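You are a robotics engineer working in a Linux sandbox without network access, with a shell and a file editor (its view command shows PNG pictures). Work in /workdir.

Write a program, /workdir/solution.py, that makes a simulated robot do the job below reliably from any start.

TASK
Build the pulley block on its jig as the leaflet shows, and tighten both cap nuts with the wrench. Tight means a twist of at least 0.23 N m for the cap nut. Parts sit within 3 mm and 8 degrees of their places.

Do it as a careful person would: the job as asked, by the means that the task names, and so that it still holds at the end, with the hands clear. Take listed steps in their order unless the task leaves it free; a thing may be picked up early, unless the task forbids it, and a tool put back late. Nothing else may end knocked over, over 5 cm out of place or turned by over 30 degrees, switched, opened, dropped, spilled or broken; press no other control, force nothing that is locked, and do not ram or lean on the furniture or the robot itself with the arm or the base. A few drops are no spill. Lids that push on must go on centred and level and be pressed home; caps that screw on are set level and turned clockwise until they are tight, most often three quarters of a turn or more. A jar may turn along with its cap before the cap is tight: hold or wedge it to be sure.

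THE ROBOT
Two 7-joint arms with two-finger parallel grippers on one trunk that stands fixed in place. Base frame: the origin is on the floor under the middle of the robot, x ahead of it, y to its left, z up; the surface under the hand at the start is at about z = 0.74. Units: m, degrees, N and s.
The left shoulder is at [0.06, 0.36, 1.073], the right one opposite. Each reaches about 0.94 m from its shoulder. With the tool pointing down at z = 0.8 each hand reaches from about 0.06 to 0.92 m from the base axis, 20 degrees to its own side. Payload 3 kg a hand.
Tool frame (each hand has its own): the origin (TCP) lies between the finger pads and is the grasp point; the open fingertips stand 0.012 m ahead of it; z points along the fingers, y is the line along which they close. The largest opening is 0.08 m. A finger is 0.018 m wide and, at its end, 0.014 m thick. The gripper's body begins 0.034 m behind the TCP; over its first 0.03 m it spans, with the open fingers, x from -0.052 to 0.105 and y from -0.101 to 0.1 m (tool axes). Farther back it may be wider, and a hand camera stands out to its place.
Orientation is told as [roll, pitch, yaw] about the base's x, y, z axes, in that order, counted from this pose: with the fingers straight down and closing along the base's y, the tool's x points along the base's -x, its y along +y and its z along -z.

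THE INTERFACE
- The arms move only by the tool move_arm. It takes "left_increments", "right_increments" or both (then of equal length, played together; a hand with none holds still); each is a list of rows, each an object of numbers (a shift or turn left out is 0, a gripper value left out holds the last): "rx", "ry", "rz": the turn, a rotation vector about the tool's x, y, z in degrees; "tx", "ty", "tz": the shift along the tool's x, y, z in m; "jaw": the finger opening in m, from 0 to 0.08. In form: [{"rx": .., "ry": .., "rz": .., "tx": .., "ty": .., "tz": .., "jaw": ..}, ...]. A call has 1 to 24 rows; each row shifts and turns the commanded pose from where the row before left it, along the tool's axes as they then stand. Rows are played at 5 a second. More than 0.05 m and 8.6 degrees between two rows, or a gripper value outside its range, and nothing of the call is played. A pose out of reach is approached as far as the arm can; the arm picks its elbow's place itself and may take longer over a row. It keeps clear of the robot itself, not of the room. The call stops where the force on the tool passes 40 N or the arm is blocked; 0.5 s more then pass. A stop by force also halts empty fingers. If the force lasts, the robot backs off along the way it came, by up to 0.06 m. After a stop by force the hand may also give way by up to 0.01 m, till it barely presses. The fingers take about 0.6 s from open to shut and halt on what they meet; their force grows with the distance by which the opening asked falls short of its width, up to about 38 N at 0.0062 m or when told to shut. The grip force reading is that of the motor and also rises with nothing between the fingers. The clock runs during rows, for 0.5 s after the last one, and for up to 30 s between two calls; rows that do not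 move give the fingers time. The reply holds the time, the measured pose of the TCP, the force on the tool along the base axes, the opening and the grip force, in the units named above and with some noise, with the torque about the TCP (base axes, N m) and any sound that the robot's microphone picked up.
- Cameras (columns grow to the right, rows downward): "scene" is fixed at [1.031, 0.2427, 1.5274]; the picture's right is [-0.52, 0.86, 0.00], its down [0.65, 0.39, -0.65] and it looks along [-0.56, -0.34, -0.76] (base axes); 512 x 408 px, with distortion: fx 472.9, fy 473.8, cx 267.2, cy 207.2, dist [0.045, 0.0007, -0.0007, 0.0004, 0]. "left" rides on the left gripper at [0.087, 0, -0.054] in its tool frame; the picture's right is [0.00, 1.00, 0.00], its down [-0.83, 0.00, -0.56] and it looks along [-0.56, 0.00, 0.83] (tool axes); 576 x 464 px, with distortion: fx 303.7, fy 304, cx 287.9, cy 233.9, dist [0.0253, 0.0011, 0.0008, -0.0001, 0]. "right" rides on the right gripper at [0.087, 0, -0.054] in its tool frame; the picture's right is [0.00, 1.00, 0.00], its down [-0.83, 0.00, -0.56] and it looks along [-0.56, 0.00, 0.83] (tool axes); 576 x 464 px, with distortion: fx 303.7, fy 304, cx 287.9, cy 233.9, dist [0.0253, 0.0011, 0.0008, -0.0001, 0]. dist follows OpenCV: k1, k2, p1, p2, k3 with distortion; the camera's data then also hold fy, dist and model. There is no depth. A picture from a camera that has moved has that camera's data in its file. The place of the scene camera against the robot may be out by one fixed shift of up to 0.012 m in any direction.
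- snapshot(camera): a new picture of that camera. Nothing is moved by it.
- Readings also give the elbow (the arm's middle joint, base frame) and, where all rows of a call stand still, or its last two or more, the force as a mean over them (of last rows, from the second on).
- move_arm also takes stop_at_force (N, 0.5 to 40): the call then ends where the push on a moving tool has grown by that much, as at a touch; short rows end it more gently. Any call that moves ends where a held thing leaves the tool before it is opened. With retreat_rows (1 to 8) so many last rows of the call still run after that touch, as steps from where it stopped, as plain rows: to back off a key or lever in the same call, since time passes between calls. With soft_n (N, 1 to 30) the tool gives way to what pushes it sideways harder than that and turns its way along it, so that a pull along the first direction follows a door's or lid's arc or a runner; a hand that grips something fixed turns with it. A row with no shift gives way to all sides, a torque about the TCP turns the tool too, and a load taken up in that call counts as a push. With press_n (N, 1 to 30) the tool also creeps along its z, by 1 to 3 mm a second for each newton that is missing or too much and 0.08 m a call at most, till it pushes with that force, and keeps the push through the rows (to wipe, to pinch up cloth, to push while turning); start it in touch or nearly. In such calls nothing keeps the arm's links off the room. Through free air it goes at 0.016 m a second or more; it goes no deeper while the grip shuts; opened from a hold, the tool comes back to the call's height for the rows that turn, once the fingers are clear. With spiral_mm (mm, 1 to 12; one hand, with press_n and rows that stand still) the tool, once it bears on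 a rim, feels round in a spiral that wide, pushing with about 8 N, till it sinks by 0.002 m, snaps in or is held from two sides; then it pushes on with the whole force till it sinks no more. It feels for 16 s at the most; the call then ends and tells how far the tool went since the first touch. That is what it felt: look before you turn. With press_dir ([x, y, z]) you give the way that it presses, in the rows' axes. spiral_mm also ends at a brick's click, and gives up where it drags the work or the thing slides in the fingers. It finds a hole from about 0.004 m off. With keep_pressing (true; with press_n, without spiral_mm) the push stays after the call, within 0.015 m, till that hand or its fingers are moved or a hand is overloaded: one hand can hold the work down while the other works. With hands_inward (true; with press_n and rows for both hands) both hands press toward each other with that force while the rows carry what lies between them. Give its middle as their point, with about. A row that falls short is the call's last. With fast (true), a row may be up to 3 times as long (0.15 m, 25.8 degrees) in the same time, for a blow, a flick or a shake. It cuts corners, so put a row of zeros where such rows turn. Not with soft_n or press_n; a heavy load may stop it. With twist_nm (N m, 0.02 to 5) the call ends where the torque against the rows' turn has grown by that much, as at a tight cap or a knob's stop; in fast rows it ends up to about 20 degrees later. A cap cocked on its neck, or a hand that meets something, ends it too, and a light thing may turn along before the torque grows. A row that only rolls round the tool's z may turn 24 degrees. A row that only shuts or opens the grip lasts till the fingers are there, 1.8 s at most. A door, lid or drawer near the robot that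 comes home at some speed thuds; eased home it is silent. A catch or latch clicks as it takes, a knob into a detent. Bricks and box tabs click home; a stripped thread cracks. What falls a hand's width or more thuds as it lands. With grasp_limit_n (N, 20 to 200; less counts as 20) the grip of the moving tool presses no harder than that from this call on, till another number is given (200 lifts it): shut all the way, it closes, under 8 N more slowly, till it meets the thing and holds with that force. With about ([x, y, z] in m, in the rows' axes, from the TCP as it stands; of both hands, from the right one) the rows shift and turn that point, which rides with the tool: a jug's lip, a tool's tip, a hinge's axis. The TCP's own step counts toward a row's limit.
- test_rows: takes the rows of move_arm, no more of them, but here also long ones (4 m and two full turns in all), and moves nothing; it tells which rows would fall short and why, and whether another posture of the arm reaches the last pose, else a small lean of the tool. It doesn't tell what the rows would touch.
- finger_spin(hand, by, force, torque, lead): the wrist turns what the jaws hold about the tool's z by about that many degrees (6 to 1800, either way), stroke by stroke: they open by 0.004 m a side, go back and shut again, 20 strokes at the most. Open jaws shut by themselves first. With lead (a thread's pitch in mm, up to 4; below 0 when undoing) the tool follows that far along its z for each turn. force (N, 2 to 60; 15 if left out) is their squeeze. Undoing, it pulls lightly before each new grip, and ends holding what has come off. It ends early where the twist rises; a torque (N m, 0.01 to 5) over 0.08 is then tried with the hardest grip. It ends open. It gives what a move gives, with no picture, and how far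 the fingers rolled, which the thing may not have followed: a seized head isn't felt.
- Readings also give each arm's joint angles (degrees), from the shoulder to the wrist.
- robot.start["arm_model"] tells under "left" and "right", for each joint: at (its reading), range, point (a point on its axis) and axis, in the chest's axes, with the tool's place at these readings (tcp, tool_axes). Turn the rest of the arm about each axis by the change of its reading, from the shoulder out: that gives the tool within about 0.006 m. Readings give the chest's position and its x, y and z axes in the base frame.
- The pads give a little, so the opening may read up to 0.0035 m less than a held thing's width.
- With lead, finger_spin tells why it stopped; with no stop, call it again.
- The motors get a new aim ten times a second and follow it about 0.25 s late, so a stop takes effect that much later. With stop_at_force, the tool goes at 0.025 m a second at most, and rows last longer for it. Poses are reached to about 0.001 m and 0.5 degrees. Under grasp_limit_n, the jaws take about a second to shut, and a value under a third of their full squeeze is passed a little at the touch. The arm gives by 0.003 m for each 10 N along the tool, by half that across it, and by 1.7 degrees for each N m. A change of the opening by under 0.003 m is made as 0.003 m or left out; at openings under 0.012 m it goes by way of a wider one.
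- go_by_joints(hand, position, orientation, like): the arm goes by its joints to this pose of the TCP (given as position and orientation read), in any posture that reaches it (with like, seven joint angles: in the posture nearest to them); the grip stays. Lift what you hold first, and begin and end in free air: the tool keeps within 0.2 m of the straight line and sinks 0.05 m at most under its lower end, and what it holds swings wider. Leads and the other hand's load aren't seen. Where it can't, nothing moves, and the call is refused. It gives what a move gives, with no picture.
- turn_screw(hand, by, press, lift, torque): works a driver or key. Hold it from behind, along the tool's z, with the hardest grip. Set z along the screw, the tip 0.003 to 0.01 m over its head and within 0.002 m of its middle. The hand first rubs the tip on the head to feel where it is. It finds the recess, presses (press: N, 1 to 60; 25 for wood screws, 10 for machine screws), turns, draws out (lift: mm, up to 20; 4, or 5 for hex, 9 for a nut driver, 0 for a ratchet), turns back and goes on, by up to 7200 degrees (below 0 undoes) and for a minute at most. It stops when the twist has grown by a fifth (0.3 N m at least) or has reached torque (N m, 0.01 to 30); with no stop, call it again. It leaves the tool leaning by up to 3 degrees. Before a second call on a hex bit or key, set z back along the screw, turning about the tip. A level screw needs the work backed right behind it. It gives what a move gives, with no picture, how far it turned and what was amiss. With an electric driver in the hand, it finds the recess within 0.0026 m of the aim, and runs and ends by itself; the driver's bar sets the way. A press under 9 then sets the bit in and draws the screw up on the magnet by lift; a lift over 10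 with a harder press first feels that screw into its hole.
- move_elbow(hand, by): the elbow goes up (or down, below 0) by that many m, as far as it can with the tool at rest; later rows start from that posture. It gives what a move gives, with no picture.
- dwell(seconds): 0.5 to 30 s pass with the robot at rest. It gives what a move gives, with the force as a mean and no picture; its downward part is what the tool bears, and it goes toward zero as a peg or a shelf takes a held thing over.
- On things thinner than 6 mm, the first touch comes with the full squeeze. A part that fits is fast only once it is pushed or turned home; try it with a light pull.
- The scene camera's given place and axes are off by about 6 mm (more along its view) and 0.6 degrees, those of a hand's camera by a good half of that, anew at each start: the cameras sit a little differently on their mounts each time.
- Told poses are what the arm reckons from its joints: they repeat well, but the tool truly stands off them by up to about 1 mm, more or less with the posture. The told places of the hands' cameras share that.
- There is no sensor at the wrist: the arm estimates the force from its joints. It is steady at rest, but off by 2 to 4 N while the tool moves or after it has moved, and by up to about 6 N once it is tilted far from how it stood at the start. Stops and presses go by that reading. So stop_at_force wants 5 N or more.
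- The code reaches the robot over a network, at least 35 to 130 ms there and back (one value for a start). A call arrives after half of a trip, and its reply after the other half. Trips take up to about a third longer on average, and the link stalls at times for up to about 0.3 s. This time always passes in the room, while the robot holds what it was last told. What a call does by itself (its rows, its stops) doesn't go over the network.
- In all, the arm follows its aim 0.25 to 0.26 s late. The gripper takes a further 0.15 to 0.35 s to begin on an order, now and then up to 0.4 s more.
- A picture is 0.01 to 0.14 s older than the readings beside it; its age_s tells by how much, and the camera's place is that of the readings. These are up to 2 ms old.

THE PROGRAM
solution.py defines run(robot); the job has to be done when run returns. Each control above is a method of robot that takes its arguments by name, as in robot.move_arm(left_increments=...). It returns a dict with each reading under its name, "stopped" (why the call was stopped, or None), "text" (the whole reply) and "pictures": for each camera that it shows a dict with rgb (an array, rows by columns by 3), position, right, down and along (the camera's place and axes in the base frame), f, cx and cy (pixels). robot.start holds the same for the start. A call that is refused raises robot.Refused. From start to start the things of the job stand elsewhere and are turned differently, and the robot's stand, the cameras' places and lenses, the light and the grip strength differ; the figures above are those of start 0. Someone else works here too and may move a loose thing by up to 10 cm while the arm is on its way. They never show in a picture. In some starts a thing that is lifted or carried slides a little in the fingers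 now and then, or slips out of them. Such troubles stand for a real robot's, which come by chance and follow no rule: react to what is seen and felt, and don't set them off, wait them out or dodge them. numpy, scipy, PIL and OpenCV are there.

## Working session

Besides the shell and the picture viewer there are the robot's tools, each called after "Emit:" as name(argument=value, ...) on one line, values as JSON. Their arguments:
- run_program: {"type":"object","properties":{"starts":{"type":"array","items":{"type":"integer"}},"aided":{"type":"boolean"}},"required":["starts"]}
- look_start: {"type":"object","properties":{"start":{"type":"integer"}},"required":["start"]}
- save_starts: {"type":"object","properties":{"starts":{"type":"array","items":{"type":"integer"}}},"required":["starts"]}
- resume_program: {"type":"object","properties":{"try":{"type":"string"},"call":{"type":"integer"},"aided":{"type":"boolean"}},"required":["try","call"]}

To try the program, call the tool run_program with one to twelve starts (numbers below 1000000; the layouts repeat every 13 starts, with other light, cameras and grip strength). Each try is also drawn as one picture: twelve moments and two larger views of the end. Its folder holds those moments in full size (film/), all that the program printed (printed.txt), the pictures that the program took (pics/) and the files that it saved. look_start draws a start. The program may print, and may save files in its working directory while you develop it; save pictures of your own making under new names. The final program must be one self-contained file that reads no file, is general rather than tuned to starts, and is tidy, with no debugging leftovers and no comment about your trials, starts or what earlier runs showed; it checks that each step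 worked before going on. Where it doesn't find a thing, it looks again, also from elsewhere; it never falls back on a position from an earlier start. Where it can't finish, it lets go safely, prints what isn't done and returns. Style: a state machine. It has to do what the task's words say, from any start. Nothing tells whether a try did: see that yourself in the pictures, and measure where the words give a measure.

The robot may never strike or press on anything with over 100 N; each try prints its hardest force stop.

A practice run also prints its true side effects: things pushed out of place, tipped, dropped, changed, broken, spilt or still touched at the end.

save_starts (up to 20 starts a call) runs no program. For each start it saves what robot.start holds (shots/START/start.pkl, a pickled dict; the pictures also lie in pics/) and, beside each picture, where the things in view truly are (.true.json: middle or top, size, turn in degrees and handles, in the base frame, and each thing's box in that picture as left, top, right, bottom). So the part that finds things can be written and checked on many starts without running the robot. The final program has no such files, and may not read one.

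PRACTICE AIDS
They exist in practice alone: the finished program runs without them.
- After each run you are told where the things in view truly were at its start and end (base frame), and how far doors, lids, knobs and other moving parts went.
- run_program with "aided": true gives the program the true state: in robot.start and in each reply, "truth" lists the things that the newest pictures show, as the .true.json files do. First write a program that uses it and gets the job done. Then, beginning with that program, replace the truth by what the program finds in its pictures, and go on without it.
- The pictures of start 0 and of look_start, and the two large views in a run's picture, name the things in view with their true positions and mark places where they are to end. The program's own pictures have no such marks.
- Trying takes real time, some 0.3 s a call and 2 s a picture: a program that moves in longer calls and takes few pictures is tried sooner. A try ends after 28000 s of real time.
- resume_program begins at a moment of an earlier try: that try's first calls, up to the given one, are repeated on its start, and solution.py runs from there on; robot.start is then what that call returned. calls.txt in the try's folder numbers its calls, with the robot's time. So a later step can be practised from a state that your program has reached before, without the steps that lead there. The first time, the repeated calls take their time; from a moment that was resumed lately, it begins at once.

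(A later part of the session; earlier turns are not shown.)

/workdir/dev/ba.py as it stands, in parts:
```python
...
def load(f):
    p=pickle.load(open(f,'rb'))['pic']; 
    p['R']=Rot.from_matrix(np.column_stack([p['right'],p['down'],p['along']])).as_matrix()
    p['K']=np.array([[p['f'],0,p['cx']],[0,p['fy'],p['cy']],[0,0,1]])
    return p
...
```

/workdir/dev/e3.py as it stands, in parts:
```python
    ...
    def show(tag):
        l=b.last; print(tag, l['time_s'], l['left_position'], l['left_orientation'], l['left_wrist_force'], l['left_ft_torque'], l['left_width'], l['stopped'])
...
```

```bash
cd /workdir; python3 -c "
import pickle, numpy as np, cv2
ims=[]
for s in range(13):
    d=pickle.load(open(f'shots/{s}/start.pkl','rb'))
    print(s,[(d['pictures'][c]['f'],d['pictures'][c]['cx'],d['pictures'][c]['cy'],d['pictures'][c]['dist'][0]) for c in ('left','right','scene')])
    for c in ('left','right'): ims.append(d['pictures'][c]['rgb'][::-1,::-1,::-1][:190])
ims.append(ims[0]*0)
cv2.imwrite('/tmp/b.png',np.vstack([np.hstack(ims[3*j:3*j+3]) for j in range(9)]))
"
```

```text
0 [(303.7, 287.9, 233.9, np.float64(0.0253)), (303.7, 287.9, 233.9, np.float64(0.0253)), (472.9, 267.2, 207.2, np.float64(0.045))]
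1 [(303.7, 287.9, 233.9, np.float64(0.0253)), (303.7, 287.9, 233.9, np.float64(0.0253)), (563.9, 267.2, 207.2, np.float64(0.045))]
2 [(303.7, 287.9, 233.9, np.float64(0.0253)), (303.7, 287.9, 233.9, np.float64(0.0253)), (478.4, 267.2, 207.2, np.float64(0.045))]
3 [(303.7, 287.9, 233.9, np.float64(0.0253)), (303.7, 287.9, 233.9, np.float64(0.0253)), (474.0, 267.2, 207.2, np.float64(0.045))]
4 [(303.7, 287.9, 233.9, np.float64(0.0253)), (303.7, 287.9, 233.9, np.float64(0.0253)), (529.0, 267.2, 207.2, np.float64(0.045))]
5 [(303.7, 287.9, 233.9, np.float64(0.0253)), (303.7, 287.9, 233.9, np.float64(0.0253)), (466.3, 267.2, 207.2, np.float64(0.045))]
6 [(303.7, 287.9, 233.9, np.float64(0.0253)), (303.7, 287.9, 233.9, np.float64(0.0253)), (472.8, 267.2, 207.2, np.float64(0.045))]
7 [(303.7, 287.9, 233.9, np.float64(0.0253)), (303.7, 287.9, 233.9, np.float64(0.0253)), (563.9, 267.2, 207.2, np.float64(0.045))]
8 [(303.7, 287.9, 233.9, np.float64(0.0253)), (303.7, 287.9, 233.9, np.float64(0.0253)), (563.9, 267.2, 207.2, np.float64(0.045))]
9 [(303.7, 287.9, 233.9, np.float64(0.0253)), (303.7, 287.9, 233.9, np.float64(0.0253)), (424.8, 267.2, 207.2, np.float64(0.045))]
10 [(303.7, 287.9, 233.9, np.float64(0.0253)), (303.7, 287.9, 233.9, np.float64(0.0253)), (500.2, 267.2, 207.2, np.float64(0.045))]
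11 [(303.7, 287.9, 233.9, np.float64(0.0253)), (303.7, 287.9, 233.9, np.float64(0.0253)), (430.6, 267.2, 207.2, np.float64(0.045))]
12 [(303.7, 287.9, 233.9, np.float64(0.0253)), (303.7, 287.9, 233.9, np.float64(0.0253)), (457.3, 267.2, 207.2, np.float64(0.045))]
```

View /tmp/b.png

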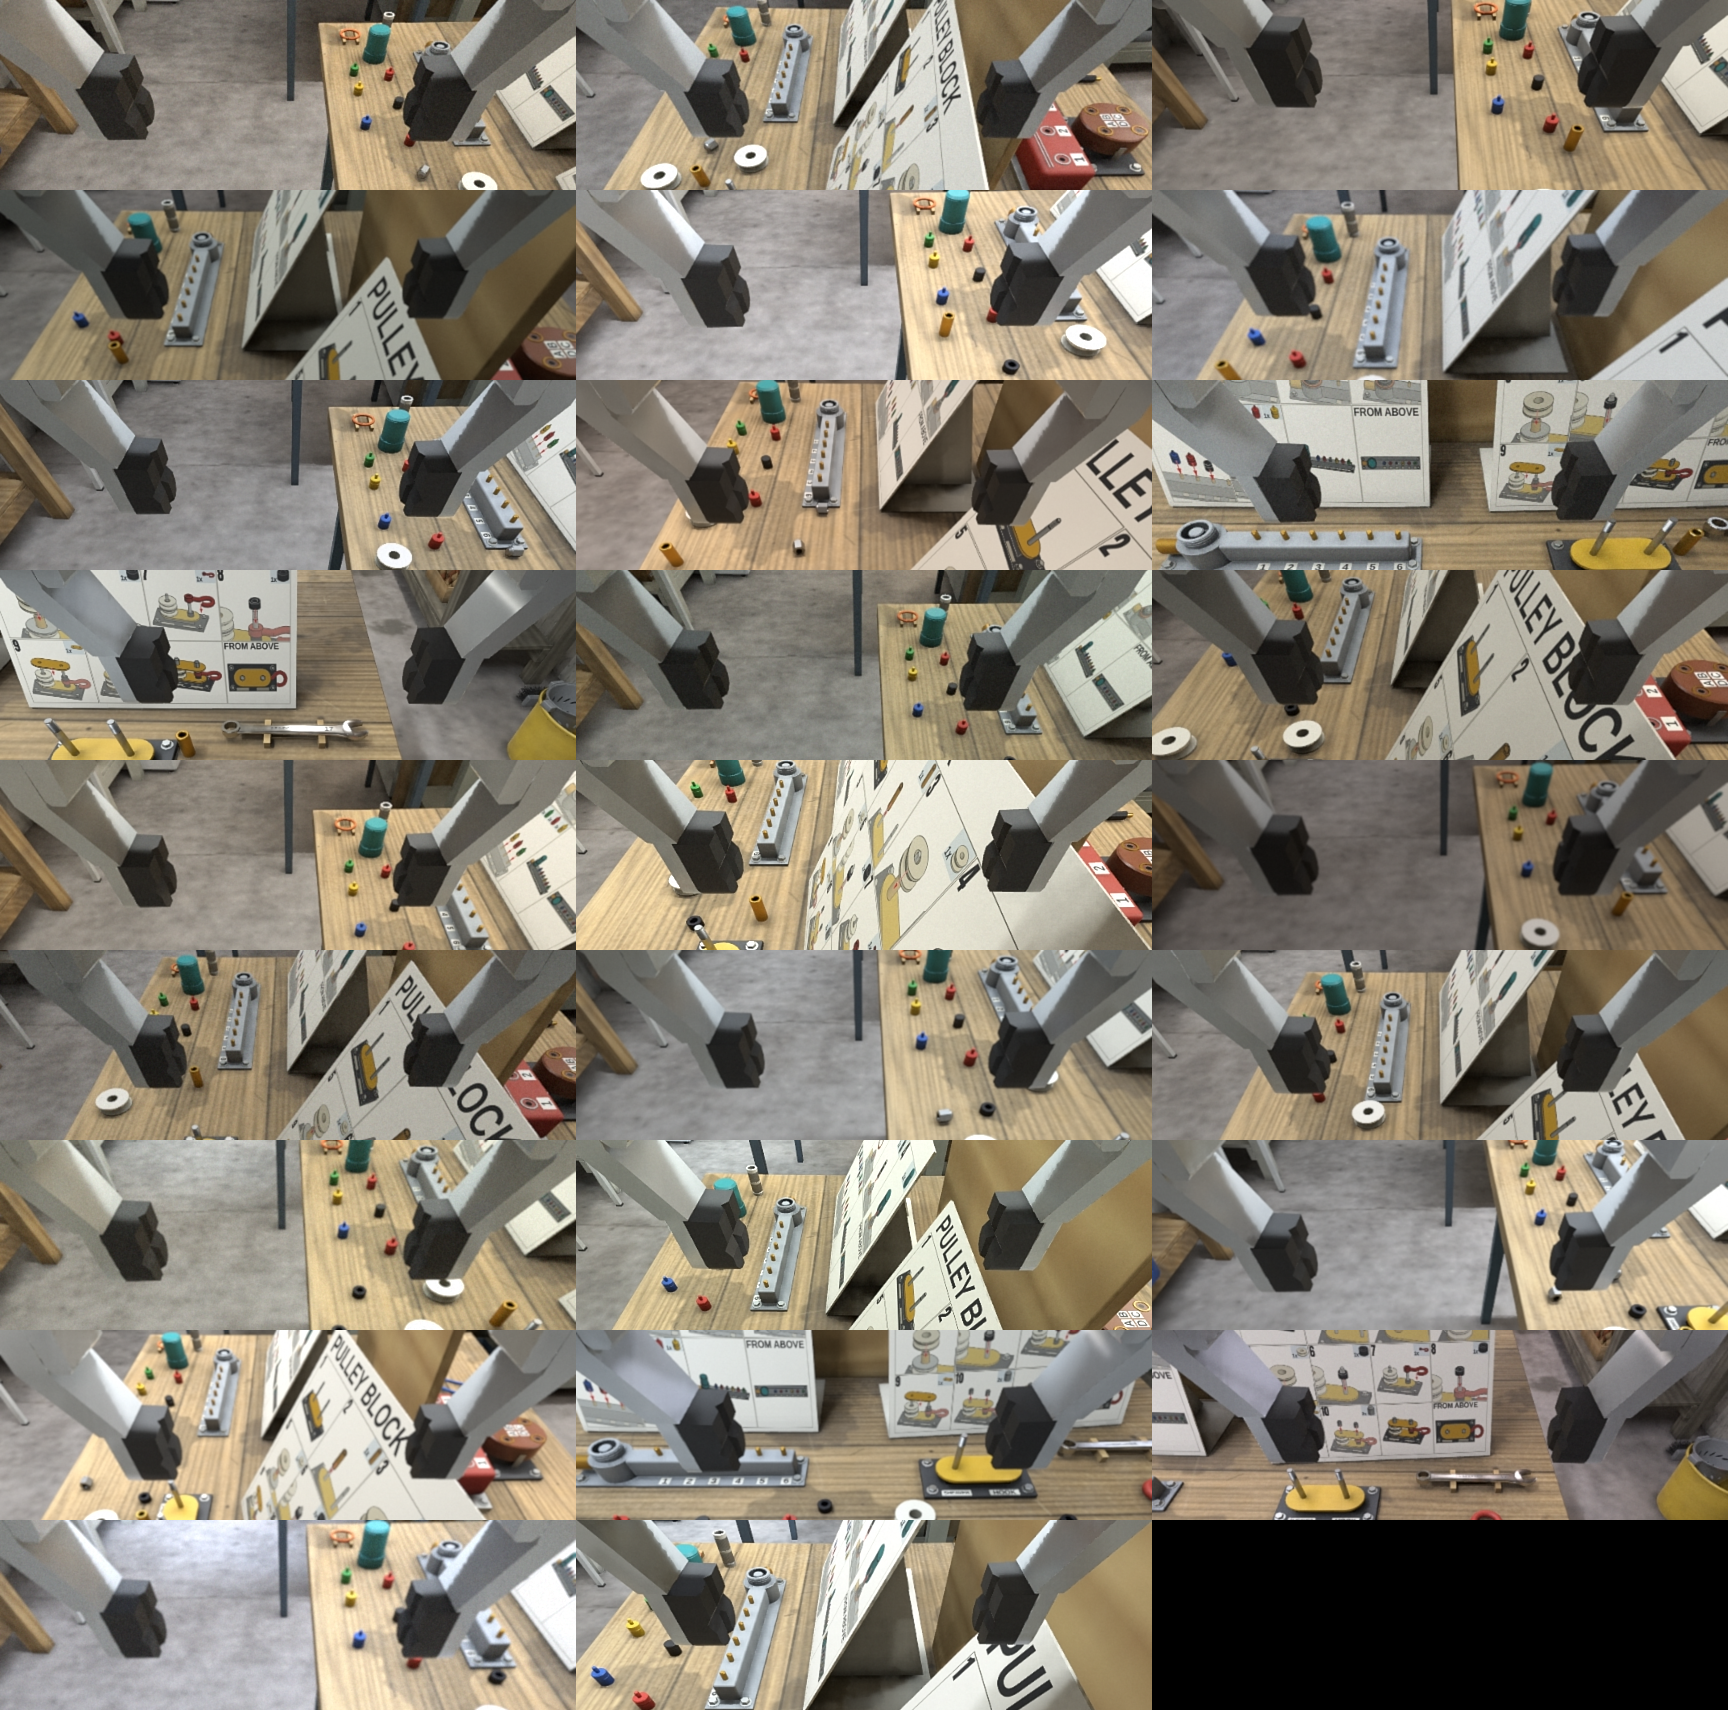

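```bash
mkdir -p /workdir/src; cd /workdir; cat > src/a_geometry.py <<'EOF'
import itertools
from functools import cached_property

import cv2
import numpy as np
from scipy import ndimage
from scipy.spatial.transform import Rotation

MM = 0.001
EYE = np.eye(4)
UP = np.array([0.0, 0.0, 1.0])


# ---------------------------------------------------------------------------
# Poses (4 x 4 matrices; metres and degrees)
# ---------------------------------------------------------------------------

def pose_of(axes=np.eye(3), origin=(0, 0, 0)):
    pose = np.eye(4)
    pose[:3, :3], pose[:3, 3] = axes, origin
    return pose


def shift(x=0.0, y=0.0, z=0.0):
    return pose_of(origin=(x, y, z))


def turn(x=0.0, y=0.0, z=0.0):
    """The turn by a rotation vector."""
    return pose_of(cv2.Rodrigues(np.radians([x, y, z], dtype=float))[0])


def inverse(pose):
    return pose_of(pose[:3, :3].T, -pose[:3, :3].T @ pose[:3, 3])


def apply(pose, points):
    return np.asarray(points) @ pose[:3, :3].T + pose[:3, 3]


def nudged(pose, step):
    """The pose shifted by step[:3] and turned by step[3:], in its own axes."""
    return pose @ shift(*step[:3]) @ turn(*step[3:6])


def step_between(first, second):
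    """The step with which nudged() leads from the first pose to the second."""
    change = inverse(first) @ second
    return np.r_[change[:3, 3], Rotation.from_matrix(change[:3, :3]).as_rotvec(degrees=True)]


def unit(vectors):
    return vectors / (np.linalg.norm(vectors, axis=-1, keepdims=True) + 1e-12)


def wrap(angle, period=360.0):
    return (angle + period / 2) % period - period / 2


def heading(vector):
    return float(np.degrees(np.arctan2(vector[1], vector[0])))


def tilt_of(pose):
    """The angle between the pose's z axis and the vertical."""
    return float(np.degrees(np.arccos(np.clip(pose[2, 2], -1, 1))))


def apart(first, second):
    """The level distance between two poses."""
    return float(np.linalg.norm(first[:2, 3] - second[:2, 3]))


# ---------------------------------------------------------------------------
# Solids: each tells its edges as seen from a point, and the distance to it
# ---------------------------------------------------------------------------

def arc(radius, start, end, centre=(0, 0), count=24):
    angles = np.radians(np.linspace(start, end, count))
    return np.c_[np.cos(angles), np.sin(angles)] * radius + centre


def circle(diameter, centre=(0, 0), count=40):
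    return arc(diameter / 2, 0, 360, centre, count + 1)[:-1]


def rectangle(x0, x1, y0, y1):
    return np.array([[x0, y0], [x1, y0], [x1, y1], [x0, y1]], float)


def stadium(length, width):
    reach = (length - width) / 2
    return np.vstack([arc(width / 2, -90, 90, (reach, 0)), arc(width / 2, 90, 270, (-reach, 0))])


def along_line(corners, spacing):
    """Evenly spread points on a polyline, and its direction at each."""
    sides = np.diff(corners, axis=0)
    ends = np.cumsum(np.linalg.norm(sides, axis=1))
    count = max(int(ends[-1] / spacing), 1)
    at = (np.arange(count) + 0.5) * ends[-1] / count
    index = np.searchsorted(ends, at)
    ways = unit(sides[index])
    return corners[index + 1] - ways * (ends[index] - at)[:, None], ways


class Prism:
    """An outline (anticlockwise, in mm) with holes, drawn out from low to high."""

    def __init__(self, outline, low, high, holes=(), shows="top bottom sides", spacing=2.0):
        self.loops = [np.asarray(loop, float) * MM for loop in (outline, *holes)]
        self.low, self.high = low * MM, high * MM
        self.shows, self.spacing = shows, spacing * MM

    @cached_property
    def rims(self):
        points, ways = [np.zeros((0, 3))], [np.zeros((0, 3))]
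        for name, z in (("top", self.high), ("bottom", self.low)):
            for loop in self.loops if name in self.shows else ():
                flat, way = along_line(np.vstack([loop, loop[:1]]), self.spacing)
                points.append(np.c_[flat, np.full(len(flat), z)])
                ways.append(np.c_[way, np.zeros(len(flat))])
        return np.vstack(points), np.vstack(ways)

    def edges(self, eye):
        points, ways = self.rims
        if "sides" not in self.shows:
            return points, ways
        loop = self.loops[0]
        sides = unit(np.roll(loop, -1, 0) - loop)
        facing = np.sum(sides[:, ::-1] * [1, -1] * (eye[:2] - loop), axis=1) > 0
        sharp = np.sum(sides * np.roll(sides, 1, 0), axis=1) < 0.7
        feet = loop[(facing != np.roll(facing, 1)) | (sharp & facing)]
        heights = along_line(np.array([[self.low], [self.high]]), self.spacing)[0]
        upright = np.c_[np.repeat(feet, len(heights), 0), np.tile(heights, (len(feet), 1))]
        return np.vstack([points, upright]), np.vstack([ways, np.tile(UP, (len(upright), 1))])

    @cached_property
    def field(self):
        """The signed distance to the outline on a grid: corner, cell and values."""
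        corner = self.loops[0].min(0) - 0.02
        extent = self.loops[0].max(0) + 0.02 - corner
        cell = max(0.2 * MM, extent.max() / 700)
        mask = np.zeros((extent[::-1] / cell).astype(int) + 1, np.uint8)
        cv2.fillPoly(mask, [np.round((loop - corner) / cell * 16).astype(np.int32)
                            for loop in self.loops], 1, shift=4)
        outside, inside = (cv2.distanceTransform(m, cv2.DIST_L2, 5) for m in (1 - mask, mask))
        return corner, cell, (outside - inside + mask) * cell

    def distance(self, points):
        corner, cell, values = self.field
        at = (points[..., :2] - corner) / cell
        index = np.clip(np.rint(at), 0, np.array(values.shape[::-1]) - 1).astype(int)
        level = values[index[..., 1], index[..., 0]]
        level = level + np.maximum(np.linalg.norm(at - index, axis=-1) - 1, 0) * cell
        upright = np.maximum(self.low - points[..., 2], points[..., 2] - self.high)
        return np.where((level > 0) & (upright > 0), np.hypot(level, upright),
                        np.maximum(level, upright))

    def hull(self, spacing):
        """Points spread over the outer walls."""
        loop = self.loops[0]
        flat = along_line(np.vstack([loop, loop[:1]]), spacing)[0]
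        if len(loop) < 10:
            flat = np.vstack([flat, loop])
        heights = np.linspace(self.low, self.high, int((self.high - self.low) / spacing) + 2)
        return np.vstack([np.c_[flat, np.full(len(flat), z)] for z in heights])


class Tube:
    """A round bar bent along a level line (mm)."""

    def __init__(self, line, height, diameter):
        self.line = np.c_[line, np.full(len(line), height)] * MM
        self.radius = diameter / 2 * MM
        self.points, self.ways = along_line(self.line, 2 * MM)

    def edges(self, eye):
        out = unit(np.cross(self.ways, self.points - eye)) * self.radius
        return np.vstack([self.points + out, self.points - out]), np.vstack([self.ways] * 2)

    def distance(self, points):
        squares = (np.sum(points ** 2, -1)[..., None] - 2 * points @ self.points.T
                   + np.sum(self.points ** 2, -1))
        return np.sqrt(np.maximum(squares.min(-1), 0)) - self.radius

    def hull(self, spacing):
        points, ways = along_line(self.line, spacing)
        out = np.cross(ways, UP)
        return np.vstack([points + way * self.radius for way in (out, -out, UP, -UP)])


class Shape:
    """Several solids in one frame."""

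    def __init__(self, *solids):
        self.solids = solids

    def edges(self, eye):
        return tuple(map(np.vstack, zip(*(solid.edges(eye) for solid in self.solids))))

    @cached_property
    def hull(self):
        return np.vstack([solid.hull(6 * MM) for solid in self.solids])

    @cached_property
    def bounds(self):
        return self.hull.min(0), self.hull.max(0)

    def distance(self, points, within=0.05):
        """Signed distances; those beyond `within` are only lower bounds."""
        low, high = self.bounds
        gaps = np.max(np.maximum(low - points, points - high), axis=-1)
        near = gaps < within
        if near.any():
            gaps[near] = np.min([solid.distance(points[near]) for solid in self.solids], axis=0)
        return gaps
EOF
cat > src/c_vision.py <<'EOF'


# ---------------------------------------------------------------------------
# Pictures, and fitting shapes to their edges
# ---------------------------------------------------------------------------

SIGHT_STEPS = 0.7 * MM * 1.22 ** np.arange(27)


class View:
    """A picture and the pose of its camera."""

    def __init__(self, picture, camera, tool=None, opening=None):
        self.rgb = np.asarray(picture["rgb"], np.float32)
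        self.smooth = cv2.GaussianBlur(self.rgb, (0, 0), 0.8)
        self.size = np.array(self.rgb.shape[1::-1])
        self.focal = np.array([picture["f"], picture.get("fy", picture["f"])], float)
        self.centre = np.array([picture["cx"], picture["cy"]], float)
        self.lens = np.array(picture.get("dist", np.zeros(5)), float)
        self.camera, self.tool, self.opening = camera, tool, opening

    def pixels(self, points):
        """Where points that are given in the camera's frame show."""
        flat = np.clip(points[..., :2] / np.maximum(points[..., 2:], 1e-3), -3, 3)
        x, y = flat[..., 0], flat[..., 1]
        k1, k2, p1, p2, k3 = self.lens
        r2 = x * x + y * y
        gain = 1 + r2 * (k1 + r2 * (k2 + r2 * k3))
        bent = np.stack([x * gain + 2 * p1 * x * y + p2 * (r2 + 2 * x * x),
                         y * gain + 2 * p2 * x * y + p1 * (r2 + 2 * y * y)], -1)
        return bent * self.focal + self.centre

    def project(self, points):
        return self.pixels(apply(inverse(self.camera), points))

    def on_level(self, pixels, height):
        """The points at this height that show at these pixels."""
        flat = (np.asarray(pixels, float) - self.centre) / self.focal
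        rays = np.concatenate([flat, np.ones_like(flat[..., :1])], -1)
        for _ in range(4):
            rays[..., :2] += flat - (self.pixels(rays) - self.centre) / self.focal
        rays = rays @ self.camera[:3, :3].T
        eye = self.camera[:3, 3]
        return eye + rays * ((height - eye[2]) / np.minimum(rays[..., 2:], -1e-3))

    def inside(self, pixels, border=3):
        return np.all((pixels > border) & (pixels < self.size - 1 - border), axis=-1)

    def fingers(self):
        return [] if self.tool is None else fingers_at(self.tool, self.opening)

    @cached_property
    def contrast(self):
        """For each pixel, how the colour changes: the terms xx, xy, yy."""
        dx, dy = (cv2.Sobel(self.smooth, -1, *order) / 8 for order in ((1, 0), (0, 1)))
        return np.dstack([np.sum(a * b, -1) for a, b in ((dx, dx), (dx, dy), (dy, dy))])

    @cached_property
    def grain(self):
        """The change of colour per pixel that noise and wood grain make."""
        return float(np.sqrt(np.median(self.contrast[..., 0] + self.contrast[..., 2]))) + 0.3


def sample(image, pixels):
    flat = pixels.reshape(len(pixels), -1, 2).astype(np.float32)
    values = cv2.remap(image, flat, None, cv2.INTER_LINEAR, borderMode=cv2.BORDER_REPLICATE)
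    return values.reshape(*pixels.shape[:-1], *image.shape[2:])


def hidden(points, eye, bodies, depth=0.3 * MM):
    """Which points have one of the bodies (shape, pose) between them and the eye."""
    sight = points[:, None] + unit(eye - points)[:, None] * SIGHT_STEPS[:, None]
    covered = np.zeros(len(points), bool)
    for shape, pose in bodies:
        covered |= (shape.distance(apply(inverse(pose), sight), 2 * MM) < -depth).any(1)
    return covered


def visible_edges(view, shape, pose, screens=()):
    """Edge points in sight (shape's frame), their pixels and their normals in the picture."""
    eye = view.camera[:3, 3]
    points, ways = shape.edges(apply(inverse(pose), eye))
    placed = apply(pose, points)
    pixels = view.project(placed)
    runs = view.project(apply(pose, points + ways * MM)) - pixels
    keep = view.inside(pixels) & (np.linalg.norm(runs, axis=1) > 0.1)
    keep[keep] = ~hidden(placed[keep], eye, [(shape, pose)])
    keep[keep] = ~hidden(placed[keep], eye, screens, depth=0.0)
    return points[keep], pixels[keep], unit(runs[keep, ::-1] * [1, -1])


def nearest_edges(view, pixels, normals, span):
    """For each pixel: how far along its normal the picture has an edge, and how clear that is."""
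    steps = np.arange(-span - 1.5, span + 1.6, 0.5)
    lines = pixels[:, None] + normals[:, None] * steps[:, None]
    beside = normals[:, None, ::-1] * [1.2, -1.2]
    colours = sum(sample(view.smooth, lines + k * beside) for k in (-1, 0, 1)) / 3
    change = np.linalg.norm(colours[:, 2:] - colours[:, :-2], axis=-1)
    before, middle, after = change[:, :-2], change[:, 1:-1], change[:, 2:]
    clear = middle ** 2 / (middle ** 2 + (3 * view.grain) ** 2)
    merit = np.sqrt(middle) * clear * np.exp(-0.5 * (steps[2:-2] / (0.6 * span)) ** 2)
    merit *= (middle >= before) & (middle >= after)
    best = np.arange(len(pixels)), merit.argmax(1)
    bend = np.maximum(2 * middle[best] - before[best] - after[best], 1e-6)
    offsets = steps[2:-2][best[1]] + np.clip(0.25 * (after[best] - before[best]) / bend, -0.5, 0.5)
    return offsets, clear[best] * (merit[best] > 0)


def fit(arrange, spread, spans=(6, 4, 3, 2, 2)):
    """Finds the parameters with which shapes lie on the edges of pictures.

    arrange(parameters) lists (view, camera, shape, pose, screens); spread tells how far each
    parameter may be from zero. Returns the parameters and the share of edges that were found.
    """
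    spread = np.asarray(spread, float)
    free = np.flatnonzero(spread)
    values, share = np.zeros(len(spread)), 0.0
    for span in spans:
        found = []
        for view, camera, shape, pose, screens in arrange(values):
            view.camera = camera
            points, pixels, normals = visible_edges(view, shape, pose, screens)
            offsets, clear = (nearest_edges(view, pixels, normals, span) if len(points)
                              else np.zeros((2, 0)))
            found.append((points, normals, np.sum(pixels * normals, 1) + offsets, clear))
        clear = np.concatenate([entry[3] for entry in found])
        if len(clear) < 8:
            return values, 0.0

        def misses(trial):
            return np.concatenate([
                np.sum(view.pixels(apply(inverse(camera) @ pose, points)) * normals, 1) - aims
                for (view, camera, _, pose, _), (points, normals, aims, _)
                in zip(arrange(trial), found)])

        miss = misses(values)
        slopes = np.stack([(misses(values + 0.01 * row) - miss) / 0.01
                           for row in np.diag(spread)[free]], 1)
        step = np.zeros(len(free))
        for width in (span, span / 2, span / 3, span / 3):
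            weights = clear / (1 + ((miss + slopes @ step) / width) ** 2) ** 2
            step = -np.linalg.solve(slopes.T * weights @ slopes + np.eye(len(free)),
                                    slopes.T @ (weights * miss) + values[free] / spread[free])
        values[free] += step * spread[free]
        share = float(np.mean(clear * np.exp(-0.5 * (miss + slopes @ step) ** 2)))
    return values, share
EOF
cat > dev/lib.py <<'EOF'
"""Loads the source parts for offline work."""
import glob, pickle, json, sys, time
for _f in sorted(glob.glob('/workdir/src/[a-y]_*.py')):
    exec(compile(open(_f).read(), _f, 'exec'))
def told_camera(p):
    return pose_of(Rotation.from_matrix(np.column_stack([p['right'],p['down'],p['along']])).as_matrix(), p['position'])
def read_tool(rd,h):
    return pose_of(Rotation.from_euler('xyz',rd[h+'_orientation'],degrees=True).as_matrix()@np.diag([-1.,1,-1]), rd[h+'_position'])
def overlay(view, bodies, f=3, box=None, screens=None, pad=25):
    px=[visible_edges(view,s,p,view.fingers() if screens is None else screens)[1] for s,p in bodies]
    allp=np.vstack(px)
    if box is None:
        if not len(allp): return np.zeros((10,10,3),np.uint8)
        lo=np.maximum(allp.min(0)-pad,0).astype(int); hi=np.minimum(allp.max(0)+pad,view.size).astype(int)
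    else: lo,hi=np.array(box[:2]),np.array(box[2:])
    im=cv2.resize(view.rgb[lo[1]:hi[1],lo[0]:hi[0]].astype(np.uint8),None,fx=f,fy=f,interpolation=cv2.INTER_CUBIC)
    cols=[(0,255,0),(0,255,255),(255,0,255),(255,255,255),(60,120,255)]
    for k,p in enumerate(px):
        for q in p: cv2.circle(im,tuple(np.round(((q-lo+0.5)*f-0.5)*16).astype(int).tolist()),int(16*(1.0 if f>=2 else 0.6)),cols[k%5],-1,cv2.LINE_AA,4)
    return im[::-1,::-1]
def sheet(ims, path='/tmp/b.png', W=1700):
    rows=[];cur=[];w=0
    for im in ims:
        im=im[:,:W]
        if w+im.shape[1]>W: rows.append(cur);cur=[];w=0
        cur.append(im);w+=im.shape[1]
    rows.append(cur); out=[]
    for r in rows:
        h=max(i.shape[0] for i in r); o=np.zeros((h,W,3),np.uint8);x=0
        for i in r: o[:i.shape[0],x:x+i.shape[1]]=i; x+=i.shape[1]
        out.append(o)
    cv2.imwrite(path,np.vstack(out)[:,:,::-1])
EOF
cat > dev/m0.py <<'EOF'
exec(open('/workdir/dev/lib.py').read())
Ms=[]
for f in sorted(glob.glob('runs/004_start0/v*.pkl')):
    d=pickle.load(open(f,'rb')); Ms.append(inverse(read_tool(d['rd'],'left'))@told_camera(d['pic']))
np.set_printoptions(precision=5,suppress=True)
print(np.mean(Ms,0))
for s in range(13):
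    d=pickle.load(open(f'shots/{s}/start.pkl','rb'))
    print(s,[ (inverse(read_tool(d,h))@told_camera(d['pictures'][h]))[:3,2:].T.ravel() for h in ('left','right')])
EOF
python3 dev/m0.py | head -12
```

```text
Traceback (most recent call last):
  File "/workdir/dev/m0.py", line 4, in <module>
    d=pickle.load(open(f,'rb')); Ms.append(inverse(read_tool(d['rd'],'left'))@told_camera(d['pic']))
                                                   ~~~~~~~~~^^^^^^^^^^^^^^^^
  File "<string>", line 8, in read_tool
KeyError: 'left_orientation'
```

```bash
cd /workdir; cat > dev/m0.py <<'EOF'
exec(open('/workdir/dev/lib.py').read())
Ms=[]
print(pickle.load(open('runs/004_start0/v00.pkl','rb'))['rd'].keys())
np.set_printoptions(precision=5,suppress=True)
for s in range(13):
    d=pickle.load(open(f'shots/{s}/start.pkl','rb'))
    Ms+=[ (inverse(read_tool(d,h))@told_camera(d['pictures'][h])) for h in ('left','right')]
print(np.mean(Ms,0)); print(np.std(Ms,0))
EOF
python3 dev/m0.py | head -12
```

```text
dict_keys(['stopped', 'text', 'taken', 'truth'])
[[ 0.00004 -0.82716 -0.56197  0.08746]
 [ 1.       0.00018 -0.00019 -0.00003]
 [ 0.00026 -0.56197  0.82716 -0.05411]
 [ 0.       0.       0.       1.     ]]
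[[0.001   0.00062 0.0009  0.00052]
 [0.      0.00109 0.00084 0.00018]
 [0.00093 0.0009  0.00062 0.00048]
 [0.      0.      0.      0.     ]]
```

```bash
cd /workdir; cat > dev/m0.py <<'EOF'
exec(open('/workdir/dev/lib.py').read())
import re
Ms=[]
np.set_printoptions(precision=5,suppress=True,linewidth=150)
for l in open('runs/004_start0/printed.txt'):
    m=re.match(r'v(\d+) \S+ (\[.*?\]) (\[.*?\])',l)
    if m:
        d=pickle.load(open('runs/004_start0/v%02d.pkl'%int(m[1]),'rb'))
        Ms.append(inverse(read_tool(dict(left_position=eval(m[2]),left_orientation=eval(m[3])),'left'))@told_camera(d['pic']))
print(np.mean(Ms,0)); print(np.std(Ms,0))
for s in range(13):
    d=pickle.load(open(f'shots/{s}/start.pkl','rb'))
    print(s,*[ (inverse(read_tool(d,h))@told_camera(d['pictures'][h]))[:3,2:].T.ravel() for h in ('left','right')])
EOF
python3 dev/m0.py
```

```text
[[ 0.00017 -0.82706 -0.56212  0.08765]
 [ 1.      -0.       0.0003  -0.00014]
 [-0.00025 -0.56212  0.82706 -0.05458]
 [ 0.       0.       0.       1.     ]]
[[0.00055 0.00039 0.00058 0.00016]
 [0.      0.00072 0.00073 0.0001 ]
 [0.00086 0.00058 0.00039 0.00015]
 [0.      0.      0.      0.     ]]
0 [-0.56174  0.00152  0.82731  0.0876   0.00021 -0.0544 ] [-0.56273  0.00051  0.82664  0.0866   0.0001  -0.0536 ]
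1 [-0.56197 -0.00091  0.82716  0.0877  -0.0001  -0.0547 ] [-0.56193 -0.00002  0.82719  0.0872  -0.0001  -0.0538 ]
2 [-0.56149 -0.00052  0.82748  0.0877  -0.0001  -0.0544 ] [-0.56137 -0.00082  0.82756  0.0871   0.      -0.0537 ]
3 [-0.56299 -0.00161  0.82646  0.0874  -0.0001  -0.0548 ] [-0.56323 -0.00102  0.8263   0.08719  0.00005 -0.0536 ]
4 [-0.56172  0.00028  0.82733  0.0877  -0.0001  -0.0547 ] [-0.56124  0.0007   0.82765  0.08721  0.      -0.05375]
5 [-0.56179  0.00067  0.82728  0.0875   0.00001 -0.0544 ] [-0.56131  0.00154  0.82761  0.0872   0.00035 -0.054  ]
6 [-0.56399 -0.00122  0.82578  0.0876   0.      -0.0547 ] [-0.56459  0.00005  0.82537  0.087   -0.0004  -0.0535 ]
7 [-0.56103 -0.00106  0.8278   0.0878   0.00004 -0.05485] [-0.56197 -0.00046  0.82716  0.0873   0.0001  -0.0537 ]
8 [-0.56071 -0.00029  0.82801  0.0877  -0.0004  -0.0545 ] [-0.56059 -0.00097  0.82809  0.087    0.00005 -0.0537 ]
9 [-0.56225 -0.00125  0.82697  0.0879  -0.00036 -0.0545 ] [-0.56184 -0.00012  0.82725  0.08701  0.00025 -0.05385]
10 [-0.56149 -0.00071  0.82748  0.0894  -0.0003  -0.0534 ] [-0.56117 -0.00075  0.8277   0.08701  0.      -0.05385]
11 [-0.56213  0.00072  0.82705  0.088   -0.00015 -0.0546 ] [-0.56213  0.00083  0.82705  0.08741  0.00011 -0.05375]
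12 [-0.56179 -0.00008  0.82728  0.0877   0.0001  -0.0547 ] [-0.56197  0.00012  0.82716  0.087    0.      -0.0535 ]
```

```bash
cd /workdir; cat >> dev/lib.py <<'EOF'
NOMINAL = pose_of(np.column_stack([[0,1,0],[-0.82708,0,-0.56208],[-0.56208,0,0.82708]]), (0.0875,0,-0.054))
def load_run4(mount):
    import re
    V=[]
    for l in open('/workdir/runs/004_start0/printed.txt'):
        m=re.match(r'v(\d+) \S+ (\[.*?\]) (\[.*?\])',l)
        if m:
            p=pickle.load(open('/workdir/runs/004_start0/v%02d.pkl'%int(m[1]),'rb'))['pic']
            tool=pose_of(told_camera(p)[:3,:3]@NOMINAL[:3,:3].T, eval(m[2]))
            V.append(View(p,tool@mount,tool,0.08))
    return V
np.set_printoptions(precision=4,suppress=True,linewidth=160)
def topdown(v,x0,x1,y0,y1,z,res=0.25e-3,T=EYE,grid=0.01):
    xs=np.arange(x0,x1,res); ys=np.arange(y1,y0,-res)
    P=np.stack([*np.meshgrid(xs,ys),np.full((len(ys),len(xs)),z)],-1)
    im=cv2.remap(v.rgb,v.project(apply(T,P)).astype(np.float32),None,cv2.INTER_CUBIC).clip(0,255).astype(np.uint8)
    if grid:
        for x in np.arange(np.ceil(x0/grid)*grid,x1,grid):
            for y in np.arange(np.ceil(y0/grid)*grid,y1,grid):
                c=(int(round((x-x0)/res)),int(round((y1-y)/res))); cv2.circle(im,c,1,(0,255,0),-1)
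            cv2.putText(im,'%d'%round(x*1000),(int((x-x0)/res)-10,10),0,0.33,(0,255,255))
        for y in np.arange(np.ceil(y0/grid)*grid,y1,grid): cv2.putText(im,'%d'%round(y*1000),(0,int((y1-y)/res)+3),0,0.33,(0,255,255))
    return im
EOF
cat > src/b_shapes.py <<'EOF'
def fingers_at(tool, opening): return []
EOF
cat > dev/m1.py <<'EOF'
exec(open('/workdir/dev/lib.py').read())
mount=shift(-0.0076,-0.0024,0.006)@NOMINAL@turn(-0.13,-0.19,0)
V=load_run4(mount)
ims=[topdown(V[i],0.53,0.73,-0.18,-0.06,z) for i,z in ((2,0.746),(0,0.746),(2,0.757),(0,0.757))]
ims+=[topdown(V[i],0.58,0.68,-0.14,-0.10,0.81) for i in (0,2,4,1)]
ims+=[topdown(V[i],0.27,0.51,-0.22,-0.16,0.757,res=0.15e-3) for i in (24,)]
sheet(ims)
EOF
python3 dev/m1.py
```

```text
(no output)
```

View /tmp/b.png

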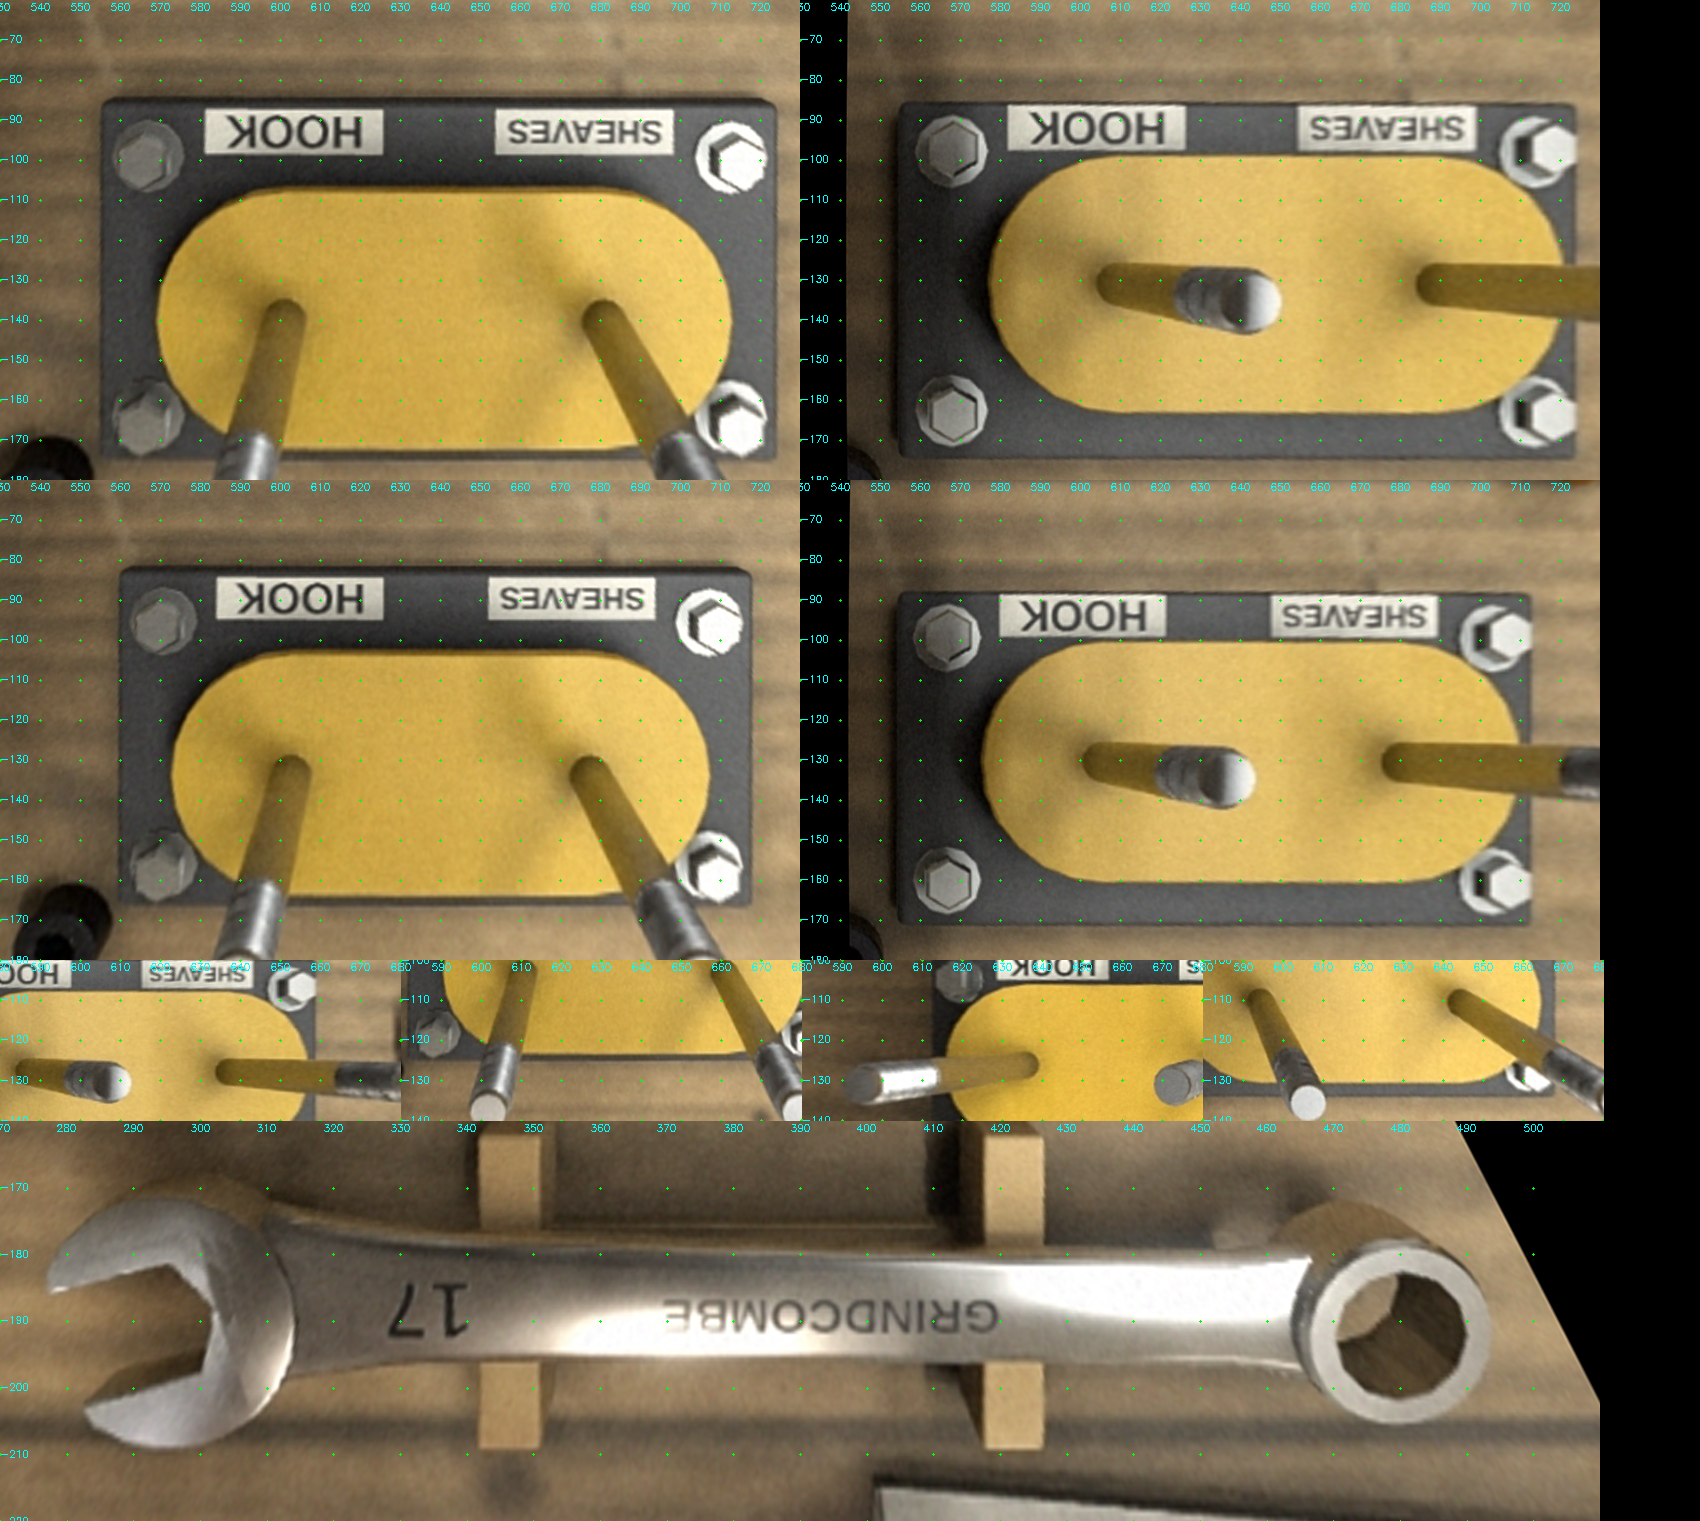

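```bash
cd /workdir; cat >> dev/lib.py <<'EOF'
from scipy.optimize import least_squares
def fit_shape(build, p0, sig, V, spans=(6,4,3,2,2), verbose=True):
    """build(p dict) -> (list of (shape,pose), mount or None)"""
    names=list(p0); x=np.array([p0[k] for k in names],float); x0=x.copy(); sg=np.array([sig.get(k,sig.get('*',1.0)) for k in names])
    def allpts(x):
        bodies,mount=build(dict(zip(names,x))); out=[]
        for v,eye in zip(V,eyes):
            cam=v.camera if mount is None else v.tool@mount
            for s,p in bodies:
                p=p(v) if callable(p) else p
                pts,ways=s.edges(apply(inverse(p),eye)); out.append((v,cam,s,p,pts,ways))
        return out
    for span in spans:
        bodies,mount=build(dict(zip(names,x)))
        if mount is not None:
            for v in V: v.camera=v.tool@mount
        eyes=[v.camera[:3,3].copy() for v in V]
        meas=[]
        for v,cam,s,p,pts,ways in allpts(x):
            P=apply(p,pts); px=v.project(P); runs=v.project(apply(p,pts+ways*MM))-px
            keep=v.inside(px)&(np.linalg.norm(runs,axis=1)>0.1)
            others=[(s2,p2(v) if callable(p2) else p2) for s2,p2 in bodies]
            keep[keep]=~hidden(P[keep],cam[:3,3],others+([] if callable(bodies[0][1]) else v.fingers()))
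            if not keep.any(): meas.append((keep,np.zeros((0,2)),np.zeros(0),np.zeros(0))); continue
            n=unit(runs[keep,::-1]*[1,-1]); off,cl=nearest_edges(v,px[keep],n,span)
            meas.append((keep,n,(px[keep]*n).sum(1)+off,cl))
        def res(x):
            r=[]
            for (v,cam,s,p,pts,ways),(k,n,a,c) in zip(allpts(x),meas):
                r.append((v.pixels(apply(inverse(cam)@p,pts[k]))*n).sum(1)-a if len(k)==len(pts) else np.full(len(a),np.nan))
            return np.concatenate(r)
        r=res(x); cl=np.concatenate([m[3] for m in meas]); J=[]
        for i in range(len(x)):
            e=np.zeros(len(x)); e[i]=1e-4
            d=(res(x+e)-r)/1e-4
            if not np.isfinite(d).all() or abs(d).max()>100: d=(r-res(x-e))/1e-4
            J.append(np.where(np.isfinite(d)&(abs(d)<100),d,0))
        J=np.array(J).T; st=np.zeros(len(x))
        for wd in (span,span/2,span/3,span/4):
            w=cl/(1+((r+J@st)/wd)**2)**2
            H=J.T*w@J+np.diag(1/sg**2)
            st=-np.linalg.solve(H,J.T@(w*r)+(x-x0)/sg**2)
        x=x+st
    if verbose: print({k:round(float(a),2) for k,a in zip(names,x)}, 'share %.2f'%np.mean(cl*np.exp(-.5*(r+J@st)**2)), 'rms %.2f'%np.sqrt((w*(r+J@st)**2).sum()/w.sum()))
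    return dict(zip(names,x))
EOF
cat > src/b_shapes.py <<'EOF'
FINGER = Shape(Prism(np.array([[0,12],[0,-9],[8,-20],[16,-40],[28,-40],[16,-9],[14,12]])[::-1]*[1,1], -10, 10))
def fingers_at(tool, opening):
    return [(FINGER, tool@turn(z=a)@shift(y=opening/2)@pose_of(np.array([[0,0,1],[1,0,0],[0,1,0]]))) for a in (0,180)]
EOF
cat > dev/m2.py <<'EOF'
exec(open('/workdir/dev/lib.py').read())
mount=shift(-0.0076,-0.0024,0.006)@NOMINAL@turn(-0.13,-0.19,0)
V=load_run4(mount)
def build(p):
    s=Shape(Prism(rectangle(-p['bl']/2,p['bl']/2,-p['bw']/2,p['bw']/2),0,p['bh'],shows='top',spacing=4),
      Prism(stadium(p['pl'],p['pw']),p['ph']-4,p['ph'],shows='top',spacing=3),
      *[Prism(rectangle(k*p['lx']-p['ll']/2,k*p['lx']+p['ll']/2,p['l0'],p['l1']),0,p['bh']+0.2,shows='top',spacing=3) for k in (-1,1)],
      *[Prism(circle(p['sd'],(k*p['sx'],0)),p['ph'],p['sh']-1,shows='sides',spacing=2) for k in (-1,1)],
      *[Prism(circle(p['td'],(k*p['sx'],0)),p['sh']-1,p['sh'],shows='top',spacing=1) for k in (-1,1)])
    m=shift(p['mx']*MM,p['my']*MM,p['mz']*MM)@NOMINAL@turn(p['ra'],p['rb'],p['rc'])
    return [(s,shift(p['x']*MM,p['y']*MM,0.74)@turn(z=p['yaw']))],m
p0=dict(x=640,y=-130,yaw=180,bl=168,bw=88,bh=7,pl=130,pw=58,ph=23,lx=36,ll=44,l0=-43,l1=-31,sd=10,sx=36,sh=76,td=8.4,mx=-7.6,my=-2.4,mz=6,ra=-.13,rb=-.19,rc=0)
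U=V[:8]+[V[33]]
p=fit_shape(build,p0,{'*':3,'mz':0.001},U,spans=(8,6,4,3,2,2))
b,m=build(p)
sheet([overlay(v,b,2.4) for v in U[:6]])
EOF
python3 dev/m2.py
```

```text
{'x': 639.45, 'y': -130.19, 'yaw': 180.11, 'bl': 167.85, 'bw': 87.82, 'bh': 7.87, 'pl': 129.55, 'pw': 57.91, 'ph': 23.03, 'lx': 35.94, 'll': 44.02, 'l0': -43.6, 'l1': -32.4, 'sd': 9.8, 'sx': 36.03, 'sh': 78.61, 'td': 7.9, 'mx': -6.96, 'my': -2.92, 'mz': 6.0, 'ra': -0.33, 'rb': -0.03, 'rc': -0.14} share 0.81 rms 0.20
```

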